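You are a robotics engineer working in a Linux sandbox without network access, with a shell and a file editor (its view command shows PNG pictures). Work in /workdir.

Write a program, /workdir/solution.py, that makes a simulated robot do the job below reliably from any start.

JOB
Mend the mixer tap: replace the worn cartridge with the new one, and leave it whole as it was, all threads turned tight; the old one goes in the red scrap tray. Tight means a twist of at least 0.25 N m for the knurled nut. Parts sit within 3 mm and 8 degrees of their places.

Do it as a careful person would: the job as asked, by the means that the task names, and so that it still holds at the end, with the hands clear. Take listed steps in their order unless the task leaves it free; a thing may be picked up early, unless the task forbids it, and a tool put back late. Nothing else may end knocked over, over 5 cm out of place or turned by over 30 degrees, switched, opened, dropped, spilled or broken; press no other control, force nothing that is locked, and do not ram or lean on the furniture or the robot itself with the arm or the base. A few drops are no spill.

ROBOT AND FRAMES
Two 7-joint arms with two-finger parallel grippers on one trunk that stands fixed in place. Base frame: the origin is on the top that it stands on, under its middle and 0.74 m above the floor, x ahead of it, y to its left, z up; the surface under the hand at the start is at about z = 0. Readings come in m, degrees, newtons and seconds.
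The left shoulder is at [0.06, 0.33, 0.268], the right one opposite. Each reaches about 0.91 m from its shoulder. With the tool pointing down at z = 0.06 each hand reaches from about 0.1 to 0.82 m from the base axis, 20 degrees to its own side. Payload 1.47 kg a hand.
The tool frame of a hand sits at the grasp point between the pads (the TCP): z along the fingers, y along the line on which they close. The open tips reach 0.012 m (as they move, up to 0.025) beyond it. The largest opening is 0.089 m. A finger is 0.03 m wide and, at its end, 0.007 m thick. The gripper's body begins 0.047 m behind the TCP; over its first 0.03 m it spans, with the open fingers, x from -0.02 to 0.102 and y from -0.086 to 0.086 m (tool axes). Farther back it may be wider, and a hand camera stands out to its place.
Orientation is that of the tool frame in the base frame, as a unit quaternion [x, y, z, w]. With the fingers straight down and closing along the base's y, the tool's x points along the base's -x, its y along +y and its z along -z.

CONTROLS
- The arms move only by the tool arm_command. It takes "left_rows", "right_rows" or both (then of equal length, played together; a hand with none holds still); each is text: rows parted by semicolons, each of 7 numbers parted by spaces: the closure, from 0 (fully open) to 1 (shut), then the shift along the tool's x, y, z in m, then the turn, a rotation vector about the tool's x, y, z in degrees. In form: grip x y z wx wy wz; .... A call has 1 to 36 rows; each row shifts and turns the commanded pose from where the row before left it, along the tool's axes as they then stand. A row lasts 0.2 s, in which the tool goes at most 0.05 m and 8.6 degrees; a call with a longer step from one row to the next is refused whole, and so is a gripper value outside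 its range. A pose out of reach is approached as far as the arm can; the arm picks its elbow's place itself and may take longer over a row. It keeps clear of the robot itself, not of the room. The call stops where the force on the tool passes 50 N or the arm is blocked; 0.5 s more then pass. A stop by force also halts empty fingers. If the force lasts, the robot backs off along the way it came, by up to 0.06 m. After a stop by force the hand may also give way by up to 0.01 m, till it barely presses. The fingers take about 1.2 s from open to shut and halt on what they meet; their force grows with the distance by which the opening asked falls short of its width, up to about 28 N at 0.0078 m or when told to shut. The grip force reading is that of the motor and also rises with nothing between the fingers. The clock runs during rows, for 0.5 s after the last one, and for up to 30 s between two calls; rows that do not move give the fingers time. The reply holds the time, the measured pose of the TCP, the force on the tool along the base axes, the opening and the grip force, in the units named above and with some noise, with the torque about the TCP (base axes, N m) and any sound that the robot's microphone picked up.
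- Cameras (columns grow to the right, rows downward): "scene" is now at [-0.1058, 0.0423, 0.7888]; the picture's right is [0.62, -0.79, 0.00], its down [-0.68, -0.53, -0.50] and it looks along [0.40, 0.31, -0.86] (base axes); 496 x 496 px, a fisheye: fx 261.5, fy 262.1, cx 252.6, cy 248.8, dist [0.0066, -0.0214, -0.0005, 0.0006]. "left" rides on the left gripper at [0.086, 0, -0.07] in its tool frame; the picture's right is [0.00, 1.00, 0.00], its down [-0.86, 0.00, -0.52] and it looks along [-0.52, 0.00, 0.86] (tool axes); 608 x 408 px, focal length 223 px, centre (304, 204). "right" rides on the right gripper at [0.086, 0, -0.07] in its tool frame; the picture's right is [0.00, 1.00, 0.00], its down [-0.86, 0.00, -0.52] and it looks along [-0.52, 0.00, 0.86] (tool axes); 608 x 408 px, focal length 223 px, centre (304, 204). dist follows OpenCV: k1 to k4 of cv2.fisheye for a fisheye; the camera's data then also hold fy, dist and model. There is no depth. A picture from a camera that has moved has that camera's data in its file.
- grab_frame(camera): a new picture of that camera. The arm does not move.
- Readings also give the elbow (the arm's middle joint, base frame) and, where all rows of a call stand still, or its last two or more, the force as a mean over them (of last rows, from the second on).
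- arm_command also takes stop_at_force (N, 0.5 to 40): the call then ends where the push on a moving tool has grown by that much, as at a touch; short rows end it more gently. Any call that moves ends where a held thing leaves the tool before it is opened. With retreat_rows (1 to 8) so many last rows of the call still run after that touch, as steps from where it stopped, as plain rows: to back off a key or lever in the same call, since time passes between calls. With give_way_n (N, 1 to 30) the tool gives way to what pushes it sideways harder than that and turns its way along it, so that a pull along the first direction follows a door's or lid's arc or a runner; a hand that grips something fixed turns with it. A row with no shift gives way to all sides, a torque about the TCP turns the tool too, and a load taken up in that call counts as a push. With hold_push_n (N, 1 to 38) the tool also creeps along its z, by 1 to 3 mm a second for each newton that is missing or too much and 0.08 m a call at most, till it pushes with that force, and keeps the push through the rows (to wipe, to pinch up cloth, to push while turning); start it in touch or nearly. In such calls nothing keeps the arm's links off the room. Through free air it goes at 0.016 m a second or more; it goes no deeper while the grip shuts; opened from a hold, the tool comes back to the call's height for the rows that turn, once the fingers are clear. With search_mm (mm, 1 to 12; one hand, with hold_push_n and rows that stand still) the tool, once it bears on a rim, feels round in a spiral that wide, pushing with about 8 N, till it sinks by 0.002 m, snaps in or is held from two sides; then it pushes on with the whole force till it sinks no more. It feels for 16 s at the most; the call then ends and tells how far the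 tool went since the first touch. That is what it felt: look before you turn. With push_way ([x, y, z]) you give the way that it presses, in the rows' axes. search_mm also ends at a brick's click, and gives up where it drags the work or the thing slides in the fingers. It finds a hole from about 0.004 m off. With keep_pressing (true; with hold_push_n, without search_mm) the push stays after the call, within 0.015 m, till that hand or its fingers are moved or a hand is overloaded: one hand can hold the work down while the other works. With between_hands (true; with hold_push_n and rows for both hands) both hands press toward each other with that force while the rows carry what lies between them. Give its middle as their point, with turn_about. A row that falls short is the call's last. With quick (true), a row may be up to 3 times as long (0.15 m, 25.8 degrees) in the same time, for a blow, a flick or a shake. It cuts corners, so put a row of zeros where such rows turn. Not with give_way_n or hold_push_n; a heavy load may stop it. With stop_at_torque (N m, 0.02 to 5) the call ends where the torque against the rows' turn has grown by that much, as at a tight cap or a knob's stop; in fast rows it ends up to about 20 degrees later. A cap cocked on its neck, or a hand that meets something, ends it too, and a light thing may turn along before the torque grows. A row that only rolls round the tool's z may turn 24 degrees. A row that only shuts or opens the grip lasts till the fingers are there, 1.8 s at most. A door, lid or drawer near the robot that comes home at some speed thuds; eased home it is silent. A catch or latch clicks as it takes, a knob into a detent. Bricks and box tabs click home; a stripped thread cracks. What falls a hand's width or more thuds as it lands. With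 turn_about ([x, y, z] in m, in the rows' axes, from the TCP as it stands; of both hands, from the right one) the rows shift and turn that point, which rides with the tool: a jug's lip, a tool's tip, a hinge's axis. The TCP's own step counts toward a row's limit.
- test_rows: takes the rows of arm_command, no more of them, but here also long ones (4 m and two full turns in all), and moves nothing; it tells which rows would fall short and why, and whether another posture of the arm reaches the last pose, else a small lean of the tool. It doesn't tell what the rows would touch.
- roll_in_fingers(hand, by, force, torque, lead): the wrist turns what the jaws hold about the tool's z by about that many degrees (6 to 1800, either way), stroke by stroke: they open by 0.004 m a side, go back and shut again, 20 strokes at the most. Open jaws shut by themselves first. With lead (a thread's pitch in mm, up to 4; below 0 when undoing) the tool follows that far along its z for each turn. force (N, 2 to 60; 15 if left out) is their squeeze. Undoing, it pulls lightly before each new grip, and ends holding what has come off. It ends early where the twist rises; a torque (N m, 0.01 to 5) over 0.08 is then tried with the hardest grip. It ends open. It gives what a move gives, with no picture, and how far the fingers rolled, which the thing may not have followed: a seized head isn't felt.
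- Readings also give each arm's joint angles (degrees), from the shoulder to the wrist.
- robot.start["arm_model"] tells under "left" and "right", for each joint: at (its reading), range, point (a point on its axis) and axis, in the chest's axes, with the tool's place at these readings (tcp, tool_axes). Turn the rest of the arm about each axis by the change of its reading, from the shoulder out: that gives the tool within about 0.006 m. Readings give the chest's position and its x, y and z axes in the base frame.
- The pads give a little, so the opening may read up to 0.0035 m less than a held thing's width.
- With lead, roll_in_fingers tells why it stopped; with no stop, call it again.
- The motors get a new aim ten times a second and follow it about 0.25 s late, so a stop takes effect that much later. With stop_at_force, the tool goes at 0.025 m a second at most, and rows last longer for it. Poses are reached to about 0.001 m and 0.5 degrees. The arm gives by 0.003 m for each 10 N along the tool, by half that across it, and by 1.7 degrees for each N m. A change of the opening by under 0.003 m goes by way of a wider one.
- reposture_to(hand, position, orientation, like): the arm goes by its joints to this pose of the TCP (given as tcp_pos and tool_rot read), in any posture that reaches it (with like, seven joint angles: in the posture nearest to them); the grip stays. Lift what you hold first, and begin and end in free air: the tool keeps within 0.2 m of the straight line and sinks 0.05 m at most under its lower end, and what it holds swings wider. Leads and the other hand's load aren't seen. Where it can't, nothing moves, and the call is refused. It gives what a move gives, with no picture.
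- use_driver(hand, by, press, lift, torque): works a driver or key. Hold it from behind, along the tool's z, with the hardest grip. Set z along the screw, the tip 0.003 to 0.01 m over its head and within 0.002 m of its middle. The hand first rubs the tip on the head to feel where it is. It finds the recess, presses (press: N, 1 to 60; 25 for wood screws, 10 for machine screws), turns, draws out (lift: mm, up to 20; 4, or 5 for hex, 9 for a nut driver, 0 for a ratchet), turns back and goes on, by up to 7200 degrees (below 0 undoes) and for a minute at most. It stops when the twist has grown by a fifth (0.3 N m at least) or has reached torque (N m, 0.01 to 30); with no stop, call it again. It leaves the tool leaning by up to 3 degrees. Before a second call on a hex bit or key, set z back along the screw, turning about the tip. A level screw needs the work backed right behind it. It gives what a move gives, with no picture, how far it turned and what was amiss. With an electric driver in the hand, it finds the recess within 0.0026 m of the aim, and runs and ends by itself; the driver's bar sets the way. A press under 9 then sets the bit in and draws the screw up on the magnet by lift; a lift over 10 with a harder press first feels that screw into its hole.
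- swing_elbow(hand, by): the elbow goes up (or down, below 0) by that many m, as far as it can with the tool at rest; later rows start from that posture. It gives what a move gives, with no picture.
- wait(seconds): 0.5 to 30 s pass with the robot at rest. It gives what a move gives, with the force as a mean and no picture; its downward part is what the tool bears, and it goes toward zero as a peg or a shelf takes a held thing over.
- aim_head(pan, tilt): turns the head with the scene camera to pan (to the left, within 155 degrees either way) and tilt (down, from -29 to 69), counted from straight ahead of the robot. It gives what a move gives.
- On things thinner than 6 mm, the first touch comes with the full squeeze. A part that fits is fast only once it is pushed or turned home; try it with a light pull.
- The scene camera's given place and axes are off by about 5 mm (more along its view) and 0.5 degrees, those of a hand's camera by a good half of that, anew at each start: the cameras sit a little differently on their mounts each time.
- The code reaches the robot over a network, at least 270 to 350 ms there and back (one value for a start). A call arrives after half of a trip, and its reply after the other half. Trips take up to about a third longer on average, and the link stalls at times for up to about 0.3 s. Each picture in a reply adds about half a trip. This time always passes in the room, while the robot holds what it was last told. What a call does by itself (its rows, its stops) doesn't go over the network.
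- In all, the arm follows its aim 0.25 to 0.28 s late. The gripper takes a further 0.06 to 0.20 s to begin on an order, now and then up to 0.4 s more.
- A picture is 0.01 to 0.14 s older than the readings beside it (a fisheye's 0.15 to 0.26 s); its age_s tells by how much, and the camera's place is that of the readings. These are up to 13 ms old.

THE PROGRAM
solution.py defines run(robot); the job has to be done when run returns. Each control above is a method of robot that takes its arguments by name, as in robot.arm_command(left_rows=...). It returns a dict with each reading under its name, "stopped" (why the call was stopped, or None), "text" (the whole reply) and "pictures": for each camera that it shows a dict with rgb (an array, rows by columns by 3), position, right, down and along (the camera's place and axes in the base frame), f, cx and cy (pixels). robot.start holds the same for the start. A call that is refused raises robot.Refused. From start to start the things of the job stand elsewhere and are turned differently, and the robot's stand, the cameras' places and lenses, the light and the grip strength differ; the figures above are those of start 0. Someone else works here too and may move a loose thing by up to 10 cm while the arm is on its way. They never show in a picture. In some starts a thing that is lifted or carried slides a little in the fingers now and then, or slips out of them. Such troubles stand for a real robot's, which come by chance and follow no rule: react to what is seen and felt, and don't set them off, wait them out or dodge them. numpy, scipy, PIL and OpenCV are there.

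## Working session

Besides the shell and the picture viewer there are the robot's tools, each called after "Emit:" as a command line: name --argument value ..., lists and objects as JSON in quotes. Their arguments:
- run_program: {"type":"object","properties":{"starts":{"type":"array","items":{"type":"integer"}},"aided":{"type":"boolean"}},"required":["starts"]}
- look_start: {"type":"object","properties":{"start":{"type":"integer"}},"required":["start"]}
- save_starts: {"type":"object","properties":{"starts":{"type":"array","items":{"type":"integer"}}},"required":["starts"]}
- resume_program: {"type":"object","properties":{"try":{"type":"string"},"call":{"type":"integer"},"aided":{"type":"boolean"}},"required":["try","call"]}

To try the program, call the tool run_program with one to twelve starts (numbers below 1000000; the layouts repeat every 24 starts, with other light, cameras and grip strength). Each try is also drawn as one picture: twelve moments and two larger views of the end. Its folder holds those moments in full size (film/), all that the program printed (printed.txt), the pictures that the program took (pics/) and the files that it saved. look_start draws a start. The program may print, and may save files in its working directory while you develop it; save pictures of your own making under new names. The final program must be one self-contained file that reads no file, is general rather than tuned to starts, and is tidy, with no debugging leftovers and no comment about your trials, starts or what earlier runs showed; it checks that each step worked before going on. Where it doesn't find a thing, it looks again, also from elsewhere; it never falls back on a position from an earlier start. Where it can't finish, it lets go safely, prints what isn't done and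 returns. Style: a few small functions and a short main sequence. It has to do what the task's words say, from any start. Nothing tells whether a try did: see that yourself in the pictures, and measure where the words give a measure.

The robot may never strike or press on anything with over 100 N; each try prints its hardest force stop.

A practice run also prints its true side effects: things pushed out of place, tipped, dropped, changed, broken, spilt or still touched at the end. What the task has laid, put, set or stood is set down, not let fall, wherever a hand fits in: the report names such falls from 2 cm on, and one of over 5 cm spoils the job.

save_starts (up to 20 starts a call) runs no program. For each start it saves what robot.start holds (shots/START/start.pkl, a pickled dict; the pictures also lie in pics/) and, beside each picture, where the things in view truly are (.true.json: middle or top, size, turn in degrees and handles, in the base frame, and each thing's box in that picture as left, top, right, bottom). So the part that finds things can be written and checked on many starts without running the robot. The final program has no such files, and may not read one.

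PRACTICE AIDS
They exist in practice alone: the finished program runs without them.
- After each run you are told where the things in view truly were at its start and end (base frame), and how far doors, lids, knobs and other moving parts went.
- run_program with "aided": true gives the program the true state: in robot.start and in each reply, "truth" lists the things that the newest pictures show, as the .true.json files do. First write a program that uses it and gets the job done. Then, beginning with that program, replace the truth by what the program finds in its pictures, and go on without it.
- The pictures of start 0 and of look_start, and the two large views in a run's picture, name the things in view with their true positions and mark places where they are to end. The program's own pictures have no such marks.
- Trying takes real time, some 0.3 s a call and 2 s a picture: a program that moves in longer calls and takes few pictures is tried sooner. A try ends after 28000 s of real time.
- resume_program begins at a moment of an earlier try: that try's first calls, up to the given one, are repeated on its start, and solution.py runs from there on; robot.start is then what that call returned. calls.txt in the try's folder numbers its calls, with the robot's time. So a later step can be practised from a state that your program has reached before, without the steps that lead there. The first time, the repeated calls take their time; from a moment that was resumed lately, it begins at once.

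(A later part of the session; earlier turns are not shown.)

Emit:
run_program --starts '[1,3,19,22]' --aided true

```text
start 1: the program ran to its end; ended at 169 s after 93 calls; force stops 0; side effects: none; picture: runs/016_start1/film.png
truly, at the start (base frame, m): new cartridge middle [0.654, 0.209, 0.035], turned -145.0 degrees; tap handle middle [0.548, 0.065, 0.15], turned -180.0 degrees; trim dome middle [0.58, 0.065, 0.117], turned 180.0 degrees; scrap top [0.02, 0.195, 0.004], turned 176.0 degrees; leaflet middle [0.606, -0.14, 0.133], turned -160.0 degrees
truly, at the end (base frame, m): new cartridge middle [0.656, 0.207, 0.035], turned -145.0 degrees; tap handle middle [0.475, 0.101, 0.012], turned -85.0 degrees; trim dome middle [0.58, 0.065, 0.117], turned 180.0 degrees; worn cartridge middle [0.58, 0.065, 0.115], turned 180.0 degrees; scrap top [0.02, 0.195, 0.004], turned 176.0 degrees; leaflet middle [0.606, -0.14, 0.133], turned -160.0 degrees
9, -4.2] []
go left [0.625 0.239 0.213] err [-0.1  0.6 -0.3] 0.0 F [-0.3, -0.1, -1.1] w 0.024 t 141.3 J [49.7, 29.1, -51.2, 92.1, 23.6, 70.4, -5.9] []
go left [0.655 0.209 0.213] err [-0.6  0.5  0.7] 0.1 F [-0.2, 0.3, -0.4] w 0.024 t 143.0 J [45.2, 35.9, -47.6, 81.1, 26.6, 74.6, -3.8] []
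CARRIED new cartridge [0.6544, 0.2095, 0.2137] 0.024
    new cartridge ([0.654, 0.21, 0.185], -145.0, 0, [0.151, 0.22])
go left [0.655 0.209 0.069] err [ 0.4  0.4 -0.3] 0.1 F [0.3, 0.4, -0.4] w 0.024 t 145.8 J [43.9, 45.4, -42.2, 90.8, 34.5, 57.5, -8.7] []
left [0.6563, 0.208, 0.0626] [  -0.     0.2 -179.9] F [1.1, 0.0, 0.6] T [0.0, -0.02, 0.0] w 0.024 gf 28.2 J7 -8.7 t 147.4 ["stopped in row 4 (left hand): the force on the tool changed by as much as was asked; the commanded pose now lies on the row's line, as far along as th"]
grip left 0.2 w 0.0713 gf 0.2 F [0.1, 1.2, -0.1] T [0.0, -0.02, 0.02] t 149.2 J [43.7, 46.0, -41.6, 90.8, 34.7, 56.9, -8.7] []
    new cartridge ([0.656, 0.208, 0.035], -145.0, 0, [0.0, 0.069])
go left [0.656 0.208 0.063] err [0.1 0.1 0.6] 0.2 F [0.3, -0.5, -0.2] w 0.089 t 151.3 J [43.7, 46.0, -41.7, 90.6, 34.6, 57.0, -8.6] []
grip left 1 w 0.0239 gf 28.1 F [0.5, 0.1, -0.1] T [0.0, 0.01, -0.02] t 153.6 J [43.7, 46.0, -41.7, 90.6, 34.6, 57.0, -8.6] []
go left [0.6561 0.2079 0.2135] err [-0.5 -0.1 -0.5] 0.1 F [0.1, 0.0, -1.2] w 0.0239 t 157.1 J [45.0, 36.1, -47.3, 80.7, 26.6, 74.7, -3.6] []
go left [0.626 0.238 0.213] err [ 0.2 -0.3 -0.7] 0.1 F [-0.3, 0.5, -0.5] w 0.0239 t 158.9 J [48.9, 28.9, -49.9, 91.7, 23.1, 70.3, -5.4] []
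go left [0.656 0.208 0.213] err [1.1 0.1 0.8] 0.1 F [0.0, 0.4, -1.1] w 0.0239 t 160.5 J [44.2, 36.1, -46.3, 80.1, 26.1, 74.8, -3.3] []
CARRIED new cartridge [0.6571, 0.2081, 0.2138] 0.0239
    new cartridge ([0.657, 0.208, 0.185], -145.0, 0, [0.151, 0.22])
go left [0.656 0.208 0.069] err [ 0.1 -0.7  0.3] 0.3 F [0.1, 0.5, -0.8] w 0.0239 t 163.3 J [43.7, 45.2, -41.6, 90.8, 34.1, 57.2, -8.4] []
left [0.6566, 0.2073, 0.0635] [   0.4   -0.2 -180. ] F [0.4, 0.6, 0.8] T [0.03, -0.01, 0.0] w 0.0239 gf 27.7 J7 -8.5 t 164.9 ["stopped in row 4 (left hand): the force on the tool changed by as much as was asked; the commanded pose now lies on the row's line, as far along as th"]
grip left 0.2 w 0.0707 gf 0.0 F [0.3, 0.4, -0.7] T [0.02, 0.02, 0.0] t 166.9 J [43.4, 45.7, -41.1, 90.7, 34.3, 56.6, -8.5] []
go left [0.6565 0.207  0.2   ] err [-1.3  0.6 -0.2] 0.0 F [-1.0, 0.7, 0.2] w 0.0707 t 169.0 J [45.2, 36.2, -46.7, 82.7, 26.8, 72.4, -3.9] []

start 3: the program ran to its end; ended at 211 s after 117 calls; force stops 0; side effects: none; picture: runs/016_start3/film.png
truly, at the start (base frame, m): new cartridge middle [0.615, 0.196, 0.035], turned 40.0 degrees; tap handle middle [0.548, 0.065, 0.15], turned 180.0 degrees; trim dome middle [0.58, 0.065, 0.117], turned 180.0 degrees; scrap top [0.02, 0.195, 0.004], turned 176.0 degrees; leaflet middle [0.693, -0.179, 0.133], turned -162.0 degrees
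truly, at the end (base frame, m): new cartridge middle [0.616, 0.195, 0.035], turned 41.0 degrees; tap handle middle [0.386, 0.198, 0.017], turned -176.0 degrees; trim dome middle [0.58, 0.065, 0.117], turned 180.0 degrees; worn cartridge middle [0.58, 0.065, 0.115], turned 180.0 degrees; scrap top [0.02, 0.195, 0.004], turned 176.0 degrees; leaflet middle [0.693, -0.179, 0.133], turned -162.0 degrees
]
go left [0.584 0.226 0.213] err [-0.6  0.4  0.7] 0.0 F [0.8, -0.1, -1.3] w 0.0241 t 183.2 J [63.0, 23.1, -60.1, 102.4, 21.4, 67.3, -3.6] []
go left [0.614 0.196 0.213] err [ 0.1 -0.2 -0.6] 0.0 F [0.2, 0.0, -0.9] w 0.0241 t 184.9 J [57.8, 31.2, -56.4, 92.1, 26.8, 71.6, -3.5] []
CARRIED new cartridge [0.6141, 0.1958, 0.2124] 0.0241
    new cartridge ([0.614, 0.195, 0.185], 40.0, 0, [0.15, 0.219])
go left [0.614 0.196 0.069] err [ 1.1 -0.1  1.2] 0.0 F [0.5, 0.0, -0.7] w 0.0241 t 187.6 J [53.7, 41.5, -48.1, 100.9, 36.8, 55.0, -9.5] []
left [0.615, 0.1953, 0.063] [  0.4  -0.4 180. ] F [-0.7, -0.4, -0.4] T [0.03, 0.0, 0.03] w 0.0241 gf 27.6 J7 -9.7 t 189.3 ["stopped in row 4 (left hand): the force on the tool changed by as much as was asked; the commanded pose now lies on the row's line, as far along as th"]
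grip left 0.2 w 0.0709 gf 0.1 F [0.0, 0.6, -0.3] T [0.0, 0.0, -0.04] t 191.2 J [53.3, 42.1, -47.3, 101.1, 37.3, 54.1, -9.7] []
    new cartridge ([0.614, 0.195, 0.035], 41.0, 0, [0.0, 0.069])
go left [0.614 0.195 0.063] err [-1.1  0.2 -0.2] 0.2 F [-0.7, -0.2, 0.5] w 0.0888 t 193.2 J [53.7, 41.6, -47.4, 102.0, 37.4, 53.3, -9.9] []
grip left 1 w 0.0241 gf 27.9 F [-0.4, 0.9, 0.4] T [0.02, 0.0, -0.03] t 195.5 J [53.6, 41.6, -47.3, 102.0, 37.4, 53.3, -9.9] []
go left [0.613  0.1952 0.2127] err [ 0.7  0.7 -0.2] 0.1 F [0.8, -0.3, 0.2] w 0.0241 t 198.9 J [57.5, 30.2, -55.5, 93.0, 26.1, 70.6, -3.0] []
go left [0.584 0.225 0.213] err [ 0.4  0.  -1. ] 0.1 F [0.1, 0.1, 0.0] w 0.0241 t 200.6 J [62.6, 22.7, -59.3, 102.7, 21.2, 66.5, -3.3] []
go left [0.614 0.195 0.213] err [-1.  -0.3  0.5] 0.1 F [0.2, 0.2, -0.4] w 0.0241 t 202.2 J [58.2, 30.5, -56.3, 92.9, 26.5, 70.9, -3.2] []
CARRIED new cartridge [0.613, 0.1947, 0.2135] 0.0241
    new cartridge ([0.614, 0.195, 0.186], 41.0, 0, [0.151, 0.22])
go left [0.614 0.195 0.069] err [ 1.  -0.6  0. ] 0.0 F [-0.6, 1.0, -0.8] w 0.0241 t 204.9 J [53.5, 41.1, -47.4, 101.3, 36.6, 54.1, -9.3] []
left [0.615, 0.1949, 0.0627] [   0.4   -0.  -180. ] F [0.2, 0.4, 0.4] T [-0.03, 0.04, 0.0] w 0.0241 gf 27.9 J7 -9.6 t 206.7 ["stopped in row 4 (left hand): the force on the tool changed by as much as was asked; the commanded pose now lies on the row's line, as far along as th"]
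grip left 0.2 w 0.0713 gf 0.0 F [-0.7, 0.3, 0.0] T [-0.01, 0.02, -0.01] t 208.5 J [53.0, 41.6, -46.7, 101.5, 37.0, 53.3, -9.6] []
go left [0.615  0.1948 0.2   ] err [-0.4  0.4  0.2] 0.2 F [0.2, 0.1, 0.2] w 0.0713 t 210.6 J [57.1, 30.8, -54.6, 94.0, 26.6, 69.0, -3.3] []

start 19: the program ran to its end; ended at 216 s after 118 calls; force stops 0; side effects: none; picture: runs/016_start19/film.png
truly, at the start (base frame, m): new cartridge middle [0.622, 0.183, 0.035], turned 59.0 degrees; tap handle middle [0.548, 0.065, 0.15], turned 180.0 degrees; trim dome middle [0.58, 0.065, 0.117], turned 180.0 degrees; scrap top [0.02, 0.195, 0.004], turned 176.0 degrees; leaflet middle [0.697, -0.142, 0.133], turned -177.0 degrees
truly, at the end (base frame, m): new cartridge middle [0.62, 0.185, 0.035], turned 60.0 degrees; tap handle middle [0.386, 0.198, 0.017], turned 180.0 degrees; trim dome middle [0.58, 0.065, 0.117], turned 180.0 degrees; worn cartridge middle [0.58, 0.065, 0.115], turned 180.0 degrees; scrap top [0.02, 0.195, 0.004], turned 176.0 degrees; leaflet middle [0.697, -0.142, 0.133], turned -177.0 degrees
1.6] []
go left [0.592 0.214 0.213] err [ 0.4 -0.1  0.3] 0.0 F [0.4, 0.7, -0.5] w 0.0241 t 188.4 J [59.3, 23.4, -55.1, 100.3, 20.8, 66.9, -2.1] []
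go left [0.622 0.184 0.213] err [-1.   0.5 -0.7] 0.0 F [0.5, 1.5, -0.8] w 0.0241 t 190.2 J [55.4, 31.3, -52.7, 90.4, 25.9, 71.1, -2.0] []
CARRIED new cartridge [0.621, 0.1845, 0.2123] 0.0241
    new cartridge ([0.62, 0.184, 0.183], 60.0, 0, [0.149, 0.218])
go left [0.622 0.184 0.069] err [-1.4 -0.4 -0.4] 0.0 F [-1.2, -1.2, 0.7] w 0.0241 t 193.1 J [51.8, 41.2, -44.8, 99.5, 35.1, 53.9, -7.5] []
left [0.6224, 0.1834, 0.0632] [ -0.5   0.2 179.8] F [0.1, 0.3, 0.7] T [-0.06, -0.02, 0.01] w 0.0241 gf 28.1 J7 -7.7 t 194.8 ["stopped in row 4 (left hand): the force on the tool changed by as much as was asked; the commanded pose now lies on the row's line, as far along as th"]
grip left 0.2 w 0.0712 gf 0.0 F [-0.4, -1.3, 0.4] T [-0.01, -0.02, 0.0] t 196.6 J [51.3, 41.8, -44.2, 99.4, 35.4, 53.3, -7.7] []
    new cartridge ([0.621, 0.184, 0.035], 60.0, 0, [0.0, 0.069])
go left [0.621 0.184 0.063] err [0.9 0.2 0. ] 0.3 F [-0.3, 0.1, 0.0] w 0.0887 t 198.7 J [50.9, 42.2, -44.1, 98.5, 35.1, 54.4, -7.4] []
grip left 1 w 0.0241 gf 28.0 F [-0.1, 0.7, 0.6] T [0.0, 0.02, 0.0] t 200.8 J [50.9, 42.2, -44.1, 98.5, 35.1, 54.4, -7.4] []
go left [0.6219 0.1842 0.2131] err [-0.1 -1.   0.1] 0.0 F [0.3, 1.2, -0.4] w 0.0241 t 204.3 J [53.9, 31.3, -51.0, 89.1, 25.1, 72.0, -1.2] []
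go left [0.591 0.214 0.213] err [-0.6  1.2 -0.2] 0.0 F [0.2, 0.1, -1.1] w 0.0241 t 206.0 J [58.7, 23.1, -54.5, 100.1, 20.2, 67.6, -1.8] []
go left [0.621 0.184 0.213] err [ 1.  -0.5  0.7] 0.0 F [-0.1, 0.5, -0.8] w 0.0241 t 207.6 J [53.3, 30.9, -50.2, 89.1, 24.5, 71.9, -0.9] []
CARRIED new cartridge [0.622, 0.1835, 0.2137] 0.0241
    new cartridge ([0.621, 0.184, 0.185], 60.0, 0, [0.15, 0.22])
go left [0.621 0.184 0.069] err [-0.2  0.  -0.3] 0.0 F [-0.6, 0.4, -0.3] w 0.0241 t 210.6 J [50.5, 41.0, -43.5, 98.8, 33.6, 54.5, -6.6] []
left [0.6208, 0.1849, 0.063] [  0.5  -0.2 179.7] F [-1.0, 0.6, 0.2] T [0.01, 0.02, 0.02] w 0.0241 gf 28.0 J7 -7.5 t 212.2 ["stopped in row 4 (left hand): the force on the tool changed by as much as was asked; the commanded pose now lies on the row's line, as far along as th"]
grip left 0.2 w 0.0714 gf 0.0 F [0.5, 0.7, -0.8] T [-0.01, -0.01, 0.01] t 214.1 J [51.1, 41.9, -44.1, 98.9, 35.0, 54.2, -7.2] []
go left [0.6204 0.1842 0.2   ] err [ 0.6  0.3 -0.6] 0.0 F [-0.3, -0.2, -0.1] w 0.0714 t 216.1 J [54.2, 31.8, -50.9, 91.0, 25.7, 70.0, -1.7] []

start 22: the program ran to its end; ended at 209 s after 118 calls; force stops 0; side effects: none; picture: runs/016_start22/film.png
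truly, at the start (base frame, m): new cartridge middle [0.587, 0.235, 0.035], turned 96.0 degrees; tap handle middle [0.548, 0.065, 0.15], turned 180.0 degrees; trim dome middle [0.58, 0.065, 0.117], turned 180.0 degrees; scrap top [0.02, 0.195, 0.004], turned 176.0 degrees; leaflet middle [0.665, -0.178, 0.133], turned -162.0 degrees
truly, at the end (base frame, m): new cartridge middle [0.593, 0.236, 0.035], turned 97.0 degrees; tap handle middle [0.391, 0.199, 0.017], turned -179.0 degrees; trim dome middle [0.58, 0.065, 0.117], turned 180.0 degrees; worn cartridge middle [0.58, 0.065, 0.115], turned 180.0 degrees; scrap top [0.02, 0.195, 0.004], turned 176.0 degrees; leaflet middle [0.665, -0.178, 0.133], turned -162.0 degrees
 []
go left [0.562 0.264 0.213] err [0.2 0.7 0.1] 0.0 F [0.4, 0.7, -0.3] w 0.0234 t 181.8 J [39.0, 9.1, -33.4, 110.1, 5.6, 62.3, 3.4] []
go left [0.592 0.234 0.213] err [-0.2 -1.3  0.7] 0.0 F [-0.6, -0.1, -1.2] w 0.0234 t 183.6 J [38.4, 16.2, -31.4, 101.6, 9.2, 64.7, 4.0] []
CARRIED new cartridge [0.5918, 0.2327, 0.2137] 0.0234
    new cartridge ([0.593, 0.233, 0.185], 96.0, 0, [0.151, 0.22])
go left [0.592 0.234 0.069] err [0.8 1.4 0.1] 0.0 F [-0.4, 0.2, -0.4] w 0.0234 t 186.2 J [36.2, 28.4, -28.4, 110.6, 18.4, 45.3, -2.4] []
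left [0.5932, 0.2344, 0.0633] [   0.4   -0.  -180. ] F [0.1, 0.1, 0.1] T [0.02, -0.01, 0.03] w 0.0234 gf 28.0 J7 -2.5 t 187.8 ["stopped in row 4 (left hand): the force on the tool changed by as much as was asked; the commanded pose now lies on the row's line, as far along as th"]
grip left 0.2 w 0.0707 gf 0.1 F [0.8, 0.3, -1.0] T [0.01, 0.0, 0.01] t 189.7 J [35.9, 29.1, -27.9, 110.7, 18.8, 44.6, -2.5] []
    new cartridge ([0.594, 0.235, 0.035], 96.0, 0, [0.0, 0.069])
go left [0.594 0.235 0.063] err [ 0.2 -0.2  0. ] 0.1 F [0.4, 0.0, 1.0] w 0.0887 t 191.6 J [35.7, 29.3, -27.9, 110.4, 18.9, 44.7, -2.6] []
grip left 1 w 0.0236 gf 28.2 F [0.0, 0.2, 0.8] T [0.03, -0.02, -0.01] t 193.8 J [35.8, 29.3, -27.9, 110.4, 18.8, 44.7, -2.6] []
go left [0.5941 0.2349 0.2129] err [-0.7 -0.2  0.3] 0.4 F [-0.2, 0.2, -1.2] w 0.0236 t 197.2 J [37.6, 16.7, -31.0, 101.0, 9.5, 65.1, 3.5] []
go left [0.564 0.265 0.213] err [-0.7  1.1 -0.5] 0.0 F [0.8, -0.7, -0.6] w 0.0236 t 198.9 J [37.7, 9.4, -32.4, 109.7, 5.8, 62.6, 3.0] []
go left [0.594 0.235 0.213] err [ 1.2 -1.5 -0.2] 0.0 F [-0.7, -0.8, -0.2] w 0.0236 t 200.5 J [37.0, 17.0, -30.3, 100.5, 9.5, 65.2, 3.7] []
CARRIED new cartridge [0.5952, 0.2335, 0.2128] 0.0236
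    new cartridge ([0.595, 0.233, 0.184], 96.0, 0, [0.15, 0.219])
go left [0.594 0.235 0.069] err [-0.5  1.   0.6] 0.0 F [0.8, -0.2, 0.3] w 0.0236 t 203.2 J [35.5, 28.5, -27.9, 110.1, 18.4, 45.9, -2.5] []
left [0.5944, 0.2354, 0.0631] [  0.4   0.2 180. ] F [-0.3, 0.3, 0.6] T [0.04, -0.03, 0.02] w 0.0236 gf 28.0 J7 -2.7 t 204.8 ["stopped in row 4 (left hand): the force on the tool changed by as much as was asked; the commanded pose now lies on the row's line, as far along as th"]
grip left 0.2 w 0.0706 gf 0.0 F [-0.9, 0.7, -0.3] T [0.01, -0.01, -0.04] t 206.6 J [35.1, 29.2, -27.5, 110.4, 18.8, 44.9, -2.8] []
go left [0.5938 0.2367 0.2   ] err [ 0.2 -1.4  0. ] 0.0 F [-0.6, -0.2, 0.9] w 0.0706 t 208.6 J [37.2, 17.3, -30.6, 102.3, 10.0, 63.1, 3.2] []
```

```bash
cd /workdir; for d in $(ls -d runs/* | tail -4); do echo $d $(stat -c '%y' $d/solution.py | cut -c12-19) $(stat -c '%y' $d/printed.txt| cut -c12-19);  grep -A1 --no-group-separator '^CARRIED\|^LOST' $d/printed.txt | paste - - | cut -c1-200; done
```

```text
runs/016_start1 19:49:59 19:53:42
LOST	    new cartridge [0.654, 0.209, 0.035] [0.035, 0.035, 0.069] -145.0 0 [0.0, 0.069]
CARRIED tap handle [0.414, 0.2029, 0.1775] 0.036	    tap handle ([0.381, 0.207, 0.168], 174.0, 0, [0.151, 0.185])
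LOST tap handle [0.4124, 0.2011, 0.1686] 0.0	    tap handle ([0.475, 0.101, 0.012], -85.0, 174, [-0.009, 0.034])
CARRIED new cartridge [0.6539, 0.2097, 0.2117] 0.024	    new cartridge ([0.653, 0.21, 0.184], -145.0, 0, [0.149, 0.218])
CARRIED new cartridge [0.6541, 0.2099, 0.2127] 0.0239	    new cartridge ([0.653, 0.21, 0.185], -145.0, 0, [0.151, 0.22])
CARRIED new cartridge [0.6538, 0.2105, 0.213] 0.0238	    new cartridge ([0.654, 0.211, 0.185], -145.0, 0, [0.15, 0.219])
CARRIED new cartridge [0.6544, 0.2095, 0.2137] 0.024	    new cartridge ([0.654, 0.21, 0.185], -145.0, 0, [0.151, 0.22])
CARRIED new cartridge [0.6571, 0.2081, 0.2138] 0.0239	    new cartridge ([0.657, 0.208, 0.185], -145.0, 0, [0.151, 0.22])
runs/016_start19 19:50:00 19:54:36
CARRIED tap handle [0.4207, 0.2009, 0.1773] 0.0362	    tap handle ([0.389, 0.201, 0.167], -180.0, 0, [0.15, 0.184])
CARRIED tap handle [0.4205, 0.1994, 0.1771] 0.036	    tap handle ([0.389, 0.199, 0.167], -180.0, 0, [0.15, 0.184])
CARRIED tap handle [0.4218, 0.2009, 0.1774] 0.0362	    tap handle ([0.39, 0.201, 0.167], -180.0, 0, [0.15, 0.185])
CARRIED tap handle [0.4218, 0.199, 0.1767] 0.0359	    tap handle ([0.391, 0.2, 0.167], 180.0, 0, [0.15, 0.184])
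CARRIED tap handle [0.4185, 0.1985, 0.177] 0.036	    tap handle ([0.387, 0.199, 0.167], 180.0, 0, [0.15, 0.185])
CARRIED new cartridge [0.6218, 0.1828, 0.2122] 0.024	    new cartridge ([0.62, 0.183, 0.183], 59.0, 0, [0.148, 0.217])
CARRIED new cartridge [0.6217, 0.1841, 0.2132] 0.024	    new cartridge ([0.623, 0.184, 0.184], 59.0, 0, [0.15, 0.219])
CARRIED new cartridge [0.6215, 0.1829, 0.2134] 0.0237	    new cartridge ([0.622, 0.183, 0.185], 59.0, 0, [0.15, 0.219])
CARRIED new cartridge [0.621, 0.1845, 0.2123] 0.0241	    new cartridge ([0.62, 0.184, 0.183], 60.0, 0, [0.149, 0.218])
CARRIED new cartridge [0.622, 0.1835, 0.2137] 0.0241	    new cartridge ([0.621, 0.184, 0.185], 60.0, 0, [0.15, 0.22])
runs/016_start22 19:50:00 19:54:28
CARRIED tap handle [0.4207, 0.1993, 0.1777] 0.0363	    tap handle ([0.39, 0.199, 0.168], -179.0, 0, [0.151, 0.185])
CARRIED tap handle [0.4234, 0.1998, 0.177] 0.0359	    tap handle ([0.392, 0.199, 0.168], -179.0, 0, [0.151, 0.185])
CARRIED tap handle [0.4235, 0.1958, 0.1759] 0.036	    tap handle ([0.39, 0.196, 0.166], -180.0, 0, [0.149, 0.183])
CARRIED tap handle [0.4207, 0.1989, 0.1769] 0.0359	    tap handle ([0.39, 0.199, 0.167], -180.0, 0, [0.15, 0.184])
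CARRIED tap handle [0.4211, 0.1994, 0.1784] 0.0358	    tap handle ([0.389, 0.199, 0.169], -180.0, 0, [0.151, 0.186])
CARRIED new cartridge [0.587, 0.2347, 0.2141] 0.0235	    new cartridge ([0.589, 0.235, 0.187], 96.0, 0, [0.152, 0.221])
CARRIED new cartridge [0.5901, 0.2359, 0.2126] 0.0237	    new cartridge ([0.59, 0.236, 0.184], 96.0, 0, [0.149, 0.218])
CARRIED new cartridge [0.5907, 0.2343, 0.2132] 0.0234	    new cartridge ([0.591, 0.234, 0.185], 96.0, 0, [0.15, 0.219])
CARRIED new cartridge [0.5918, 0.2327, 0.2137] 0.0234	    new cartridge ([0.593, 0.233, 0.185], 96.0, 0, [0.151, 0.22])
CARRIED new cartridge [0.5952, 0.2335, 0.2128] 0.0236	    new cartridge ([0.595, 0.233, 0.184], 96.0, 0, [0.15, 0.219])
runs/016_start3 19:50:00 19:54:34
CARRIED tap handle [0.4201, 0.2007, 0.1769] 0.0358	    tap handle ([0.389, 0.2, 0.167], -179.0, 0, [0.15, 0.185])
CARRIED tap handle [0.4204, 0.1994, 0.177] 0.0362	    tap handle ([0.388, 0.199, 0.167], -179.0, 0, [0.15, 0.185])
CARRIED tap handle [0.4211, 0.1983, 0.1782] 0.0359	    tap handle ([0.389, 0.198, 0.168], -179.0, 0, [0.151, 0.185])
CARRIED tap handle [0.421, 0.1999, 0.1774] 0.0362	    tap handle ([0.389, 0.199, 0.167], -179.0, 0, [0.15, 0.184])
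CARRIED tap handle [0.4196, 0.2006, 0.176] 0.0361	    tap handle ([0.388, 0.2, 0.166], -178.0, 0, [0.149, 0.183])
CARRIED new cartridge [0.6162, 0.1968, 0.2131] 0.0242	    new cartridge ([0.617, 0.197, 0.185], 40.0, 0, [0.15, 0.22])
CARRIED new cartridge [0.6159, 0.1951, 0.213] 0.0238	    new cartridge ([0.615, 0.195, 0.185], 40.0, 0, [0.15, 0.219])
CARRIED new cartridge [0.616, 0.1958, 0.2141] 0.0237	    new cartridge ([0.616, 0.196, 0.186], 40.0, 0, [0.151, 0.22])
CARRIED new cartridge [0.6141, 0.1958, 0.2124] 0.0241	    new cartridge ([0.614, 0.195, 0.185], 40.0, 0, [0.15, 0.219])
CARRIED new cartridge [0.613, 0.1947, 0.2135] 0.0241	    new cartridge ([0.614, 0.195, 0.186], 41.0, 0, [0.151, 0.22])
```

```bash
cd /workdir && ls && cat dev/base.py && cat mk.sh last.sh mont.py && ls runs | tail -30
```

```text
__pycache__
dev
last.sh
ls_truth.py
mk.sh
mont.py
pics
runs
shots
solution.py
start0
v
import os, pickle
import numpy as np
np.set_printoptions(suppress=True, linewidth=200)
import numpy as np, cv2
from scipy.spatial.transform import Rotation as Rot

def rz(d): return Rot.from_euler('z', d, degrees=True).as_matrix()
def ry(d): return Rot.from_euler('y', d, degrees=True).as_matrix()
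def rx(d): return Rot.from_euler('x', d, degrees=True).as_matrix()
DOWN = np.diag([-1., 1., -1.])
def down(yaw, pitch=0):
    return rz(yaw) @ ry(-pitch) @ DOWN
CAM = np.array([0.086, 0, -0.07])
LOOK = np.array([-0.516, 0, 0.857])

class Bot:
    def __init__(s, robot):
        s.r = robot; s.last = robot.start; s.grip = {'left': 0., 'right': 0.}
        for h in s.grip:
            if s.last[h+'_width'] < 0.085: s.grip[h] = 1.0
    def pose(s, h):
        return np.array(s.last[h+'_tcp_pos']), Rot.from_quat(s.last[h+'_tool_rot']).as_matrix()
    def call(s, name, quiet=False, **kw):
        r = getattr(s.r, name)(**kw)
        if 't' in r and 'left_tcp_pos' in r: s.last = r
        return r
    def rows(s, h, p, R, step=0.04, turn=8, p0=None, R0=None):
        if p0 is None: p0, R0 = s.pose(h)
        if R is None: R = R0
        rv = Rot.from_matrix(R0.T @ R).as_rotvec(degrees=True)
        d = np.array(p) - p0
        n = int(max(1, np.ceil(np.linalg.norm(d)/step), np.ceil(np.linalg.norm(rv)/turn)))
        out = []
        for i in range(n):
            Ri = R0 @ Rot.from_rotvec(rv*i/n, degrees=True).as_matrix()
            out.append([s.grip[h], *(Ri.T @ d/n), *(rv/n)])
        return out
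    def play(s, h, rows, **kw):
        for i in range(0, len(rows), 36):
            r = s.call('arm_command', **{h+'_rows': txt(rows[i:i+36])}, **kw)
            if r['stopped']: break
        return r
    def move(s, h, p, R=None, step=0.04, turn=8, settle=3, **kw):
        r = s.play(h, s.rows(h, p, R, step, turn)+[[s.grip[h],0,0,0,0,0,0]]*settle, **kw)
        q, Q = s.pose(h)
        print('move', h, np.round(p,4), 'err', np.round((q-p)*1000,1), 'rot', 0 if R is None else round(np.degrees(Rot.from_matrix(Q.T@R).magnitude()),1), 'F', r[h+'_contact_force'], 'T', r[h+'_ft_torque'], 'w', r[h+'_width'], 't', r['t'], 'J', r[h+'_joint angles'], extra(r))
        return r
    def setgrip(s, h, g, n=2, **kw):
        s.grip[h] = g
        r = s.play(h, [[g,0,0,0,0,0,0]]*n, **kw)
        print('grip', h, g, 'w', r[h+'_width'], 'gf', r[h+'_grasp_force'], 'F', r[h+'_contact_force'], 'T', r[h+'_ft_torque'],'t', r['t'], 'J', r[h+'_joint angles'], extra(r))
        return r
    def look(s, h, target, dist, R):
        c = np.array(target) - R @ LOOK * dist
        s.move(h, c - R @ CAM, R)
        return s.snap(h)
    def snap(s, c):
        return s.r.grab_frame(camera=c)
def txt(rows):
    return '; '.join(' '.join('%.5f' % v for v in r) for r in rows)
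def truth(r):
    return {t['name']: t for t in r.get('truth', [])}

def extra(r):
    return [l for l in r['text'].split('\n') if not l.startswith(('t:','left_','right_','chest','head','left joints','right joints'))]
def show(r,h):
    print(h, r[h+'_tcp_pos'], np.round(Rot.from_matrix(Rot.from_quat(r[h+'_tool_rot']).as_matrix()@DOWN).as_rotvec(degrees=True),1), 'F', r.get(h+'_mean force', r[h+'_contact_force']), 'T', r[h+'_ft_torque'], 'w', r[h+'_width'], 'gf', r[h+'_grasp_force'], 'J7', r[h+'_joint angles'][6], 't', r['t'], [e[:150] for e in extra(r)])
def ptruth(r):
    for t in r.get('truth', []):
        if t['name'] not in ('leaflet','scrap'): print('   ', t['name'], t.get('centre'), t['size'], t['yaw'], t.get('tilt'), t.get('foot_top_z'))

def go(b, h, p, R=None, fine=False, step=0.04, **kw):
    """eased move"""
    p0,R0=b.pose(h); p=np.array(p,float)
    if R is None: R=R0
    rv = Rot.from_matrix(R0.T @ R).as_rotvec(degrees=True); d=p-p0
    L=max(np.linalg.norm(d)/step, np.linalg.norm(rv)/8, 1e-6)
    st=[]; rem=L; s=0.1
    while rem>1e-9:
        x=min(s,rem); st.append(x); rem-=x; s=min(1,s*2)
    st=st[::-1]; rows=[]; a=0
    for x in st:
        Ri=R0@Rot.from_rotvec(rv*a,degrees=True).as_matrix()
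        rows.append([b.grip[h],*(Ri.T@d*x/L),*(rv*x/L)]); a+=x/L
    r=b.play(h,rows,**kw)
    if fine:
        for k in range(3):
            q,Q=b.pose(h)
            if np.linalg.norm(q-p)<0.0004 and Rot.from_matrix(Q.T@R).magnitude()<np.radians(0.3): break
            r=b.play(h,b.rows(h,p,R,0.001,0.5)+[[b.grip[h],0,0,0,0,0,0]])
    q,Q=b.pose(h)
    print('go',h,np.round(p,4),'err',np.round((q-p)*1000,1),round(np.degrees(Rot.from_matrix(Q.T@R).magnitude()),1),'F',r[h+'_contact_force'],'w',r[h+'_width'],'t',r['t'],'J',r[h+'_joint angles'],extra(r))
    return r
def setdown(b,h,xy,yaw,w):
    p,R=b.pose(h)
    go(b,h,[p[0],p[1],0.23])
    go(b,h,[*xy,0.23],down(yaw))
    go(b,h,[*xy,w+0.02])
    b.move(h,[*xy,w-0.01],down(yaw),stop_at_force=3,settle=0,step=0.003)
    b.setgrip(h,max(0,1-(b.last[h+'_width']+0.02)/0.089),1)
    b.grip[h]=0
    go(b,h,[*xy,w+0.08])
    ptruth(b.snap(h))
    go(b,h,[*xy,0.23])
def lift(b,h,dz):
    p,R=b.pose(h); return go(b,h,p+[0,0,dz],step=0.015)
def strip(b,h,T):
    go(b,h,T+[0,0,0.23],down(180)); go(b,h,T+[0,0,0.161],down(180),True)
    b.setgrip(h,1,1); lift(b,h,0.04); setdown(b,h,[0.42,0.2],180,0.027)
    go(b,h,T+[0,0,0.23],down(180)); go(b,h,T+[0,0,0.128],down(180),True)
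    b.setgrip(h,1,1); lift(b,h,0.06); setdown(b,h,[0.5,0.28],180,0.027)
    go(b,h,T+[0,0,0.23],down(180)); go(b,h,T+[0,0,0.129],down(180),True)
    r=b.call('roll_in_fingers', hand=h, by=-1500, lead=-1.5, force=20); show(r,h)
    b.grip[h]=1
    lift(b,h,0.06); setdown(b,h,[0.4,0.3],180,0.027)

def roll(g, deg, lead=0.0015, per=24):
    n=int(np.ceil(abs(deg)/per)); return [[g,0,0,-lead*deg/360/n,0,0,-deg/n]]*n
def still(g,n=1): return [[g,0,0,0,0,0,0]]*n
def undo(b,h,T):
    go(b,h,T+[0,0,0.23],down(60)); go(b,h,T+[0,0,0.129],down(60),True)
    for k in range(8):
        if k: b.play(h, still(0.33)+roll(0.33,-200,0))
        r=b.play(h, still(1)+roll(1,200)+still(1,2)); show(r,h)
        if k>=3:
            z=r[h+'_tcp_pos'][2]
            r=b.play(h,[[1,0,0,-0.0015,0,0,0]]*2+still(1,2)); show(r,h)
            if r[h+'_tcp_pos'][2]-z>0.002: break
            b.play(h,[[1,0,0,0.003,0,0,0]])
    b.grip[h]=1

def tru(b,h,name):
    return truth(b.snap(h))[name]
def press(b,h,dz,f,step=0.002):
    n=int(np.ceil(dz/step))
    r=b.play(h,[[b.grip[h],0,0,dz/n,0,0,0]]*n,stop_at_force=f); show(r,h); return r
def take(b,h,p,yaw,w,dz):
    for k in range(3):
        b.grip[h]=0
        go(b,h,[p[0],p[1],max(p[2]+0.06,b.pose(h)[0][2])],down(yaw)); go(b,h,p,down(yaw),True)
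        b.setgrip(h,1,1); r=lift(b,h,dz)
        if abs(r[h+'_width']-w)<0.004: return
        print('LOST'); ptruth(b.snap(h))
    raise SystemExit
def put(b,h,xy,yaw,z):
    go(b,h,[*xy,0.22],down(yaw))
    go(b,h,[*xy,z+0.008])
    press(b,h,0.02,3,0.003)
    b.setgrip(h,max(0,1-(b.last[h+'_width']+0.02)/0.089),1)
    b.grip[h]=0
    go(b,h,[*xy,0.21])

def pt(b,h,name):
    t=truth(b.snap(h)).get(name); print('   ',name,t and (t['centre'],t['yaw'],t['tilt'],t['foot_top_z'])); return t
#!/bin/bash
cd /workdir; cat dev/base.py "$@" > solution.py; python3 -m py_compile solution.py
#!/bin/bash
# last.sh n cam cols scale [run]
cd /workdir; d=${5:-$(ls -d runs/* | tail -1)}
python3 mont.py v/m.png $3 $4 $(ls $d/pics/*$2.png | tail -$1)
import sys,cv2,numpy as np
def mont(files,out,cols=3,scale=1.0,labels=None):
    ims=[cv2.imread(f) if isinstance(f,str) else f for f in files]
    ims=[cv2.resize(i,None,fx=scale,fy=scale,interpolation=cv2.INTER_AREA if scale<1 else cv2.INTER_CUBIC) for i in ims]
    h=max(i.shape[0] for i in ims);w=max(i.shape[1] for i in ims)
    rows=(len(ims)+cols-1)//cols
    M=np.zeros((rows*h,cols*w,3),np.uint8)
    for k,i in enumerate(ims):
        M[k//cols*h:k//cols*h+i.shape[0],k%cols*w:k%cols*w+i.shape[1]]=i
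        lab=labels[k] if labels else (files[k][-40:] if isinstance(files[k],str) else str(k))
        cv2.putText(M,lab,(k%cols*w+3,k//cols*h+14),0,0.45,(0,255,255),1)
    cv2.imwrite(out,M)
if __name__=='__main__':
    mont(sys.argv[4:],sys.argv[1],int(sys.argv[2]),float(sys.argv[3]))
002_start1
004_start20
005_start1
006_start1
007_start1
008_start1
009_start1
010_start1
011_start1
012_start1
013_start1
014_start1
015_start1
016_start1
016_start19
016_start22
016_start3
```

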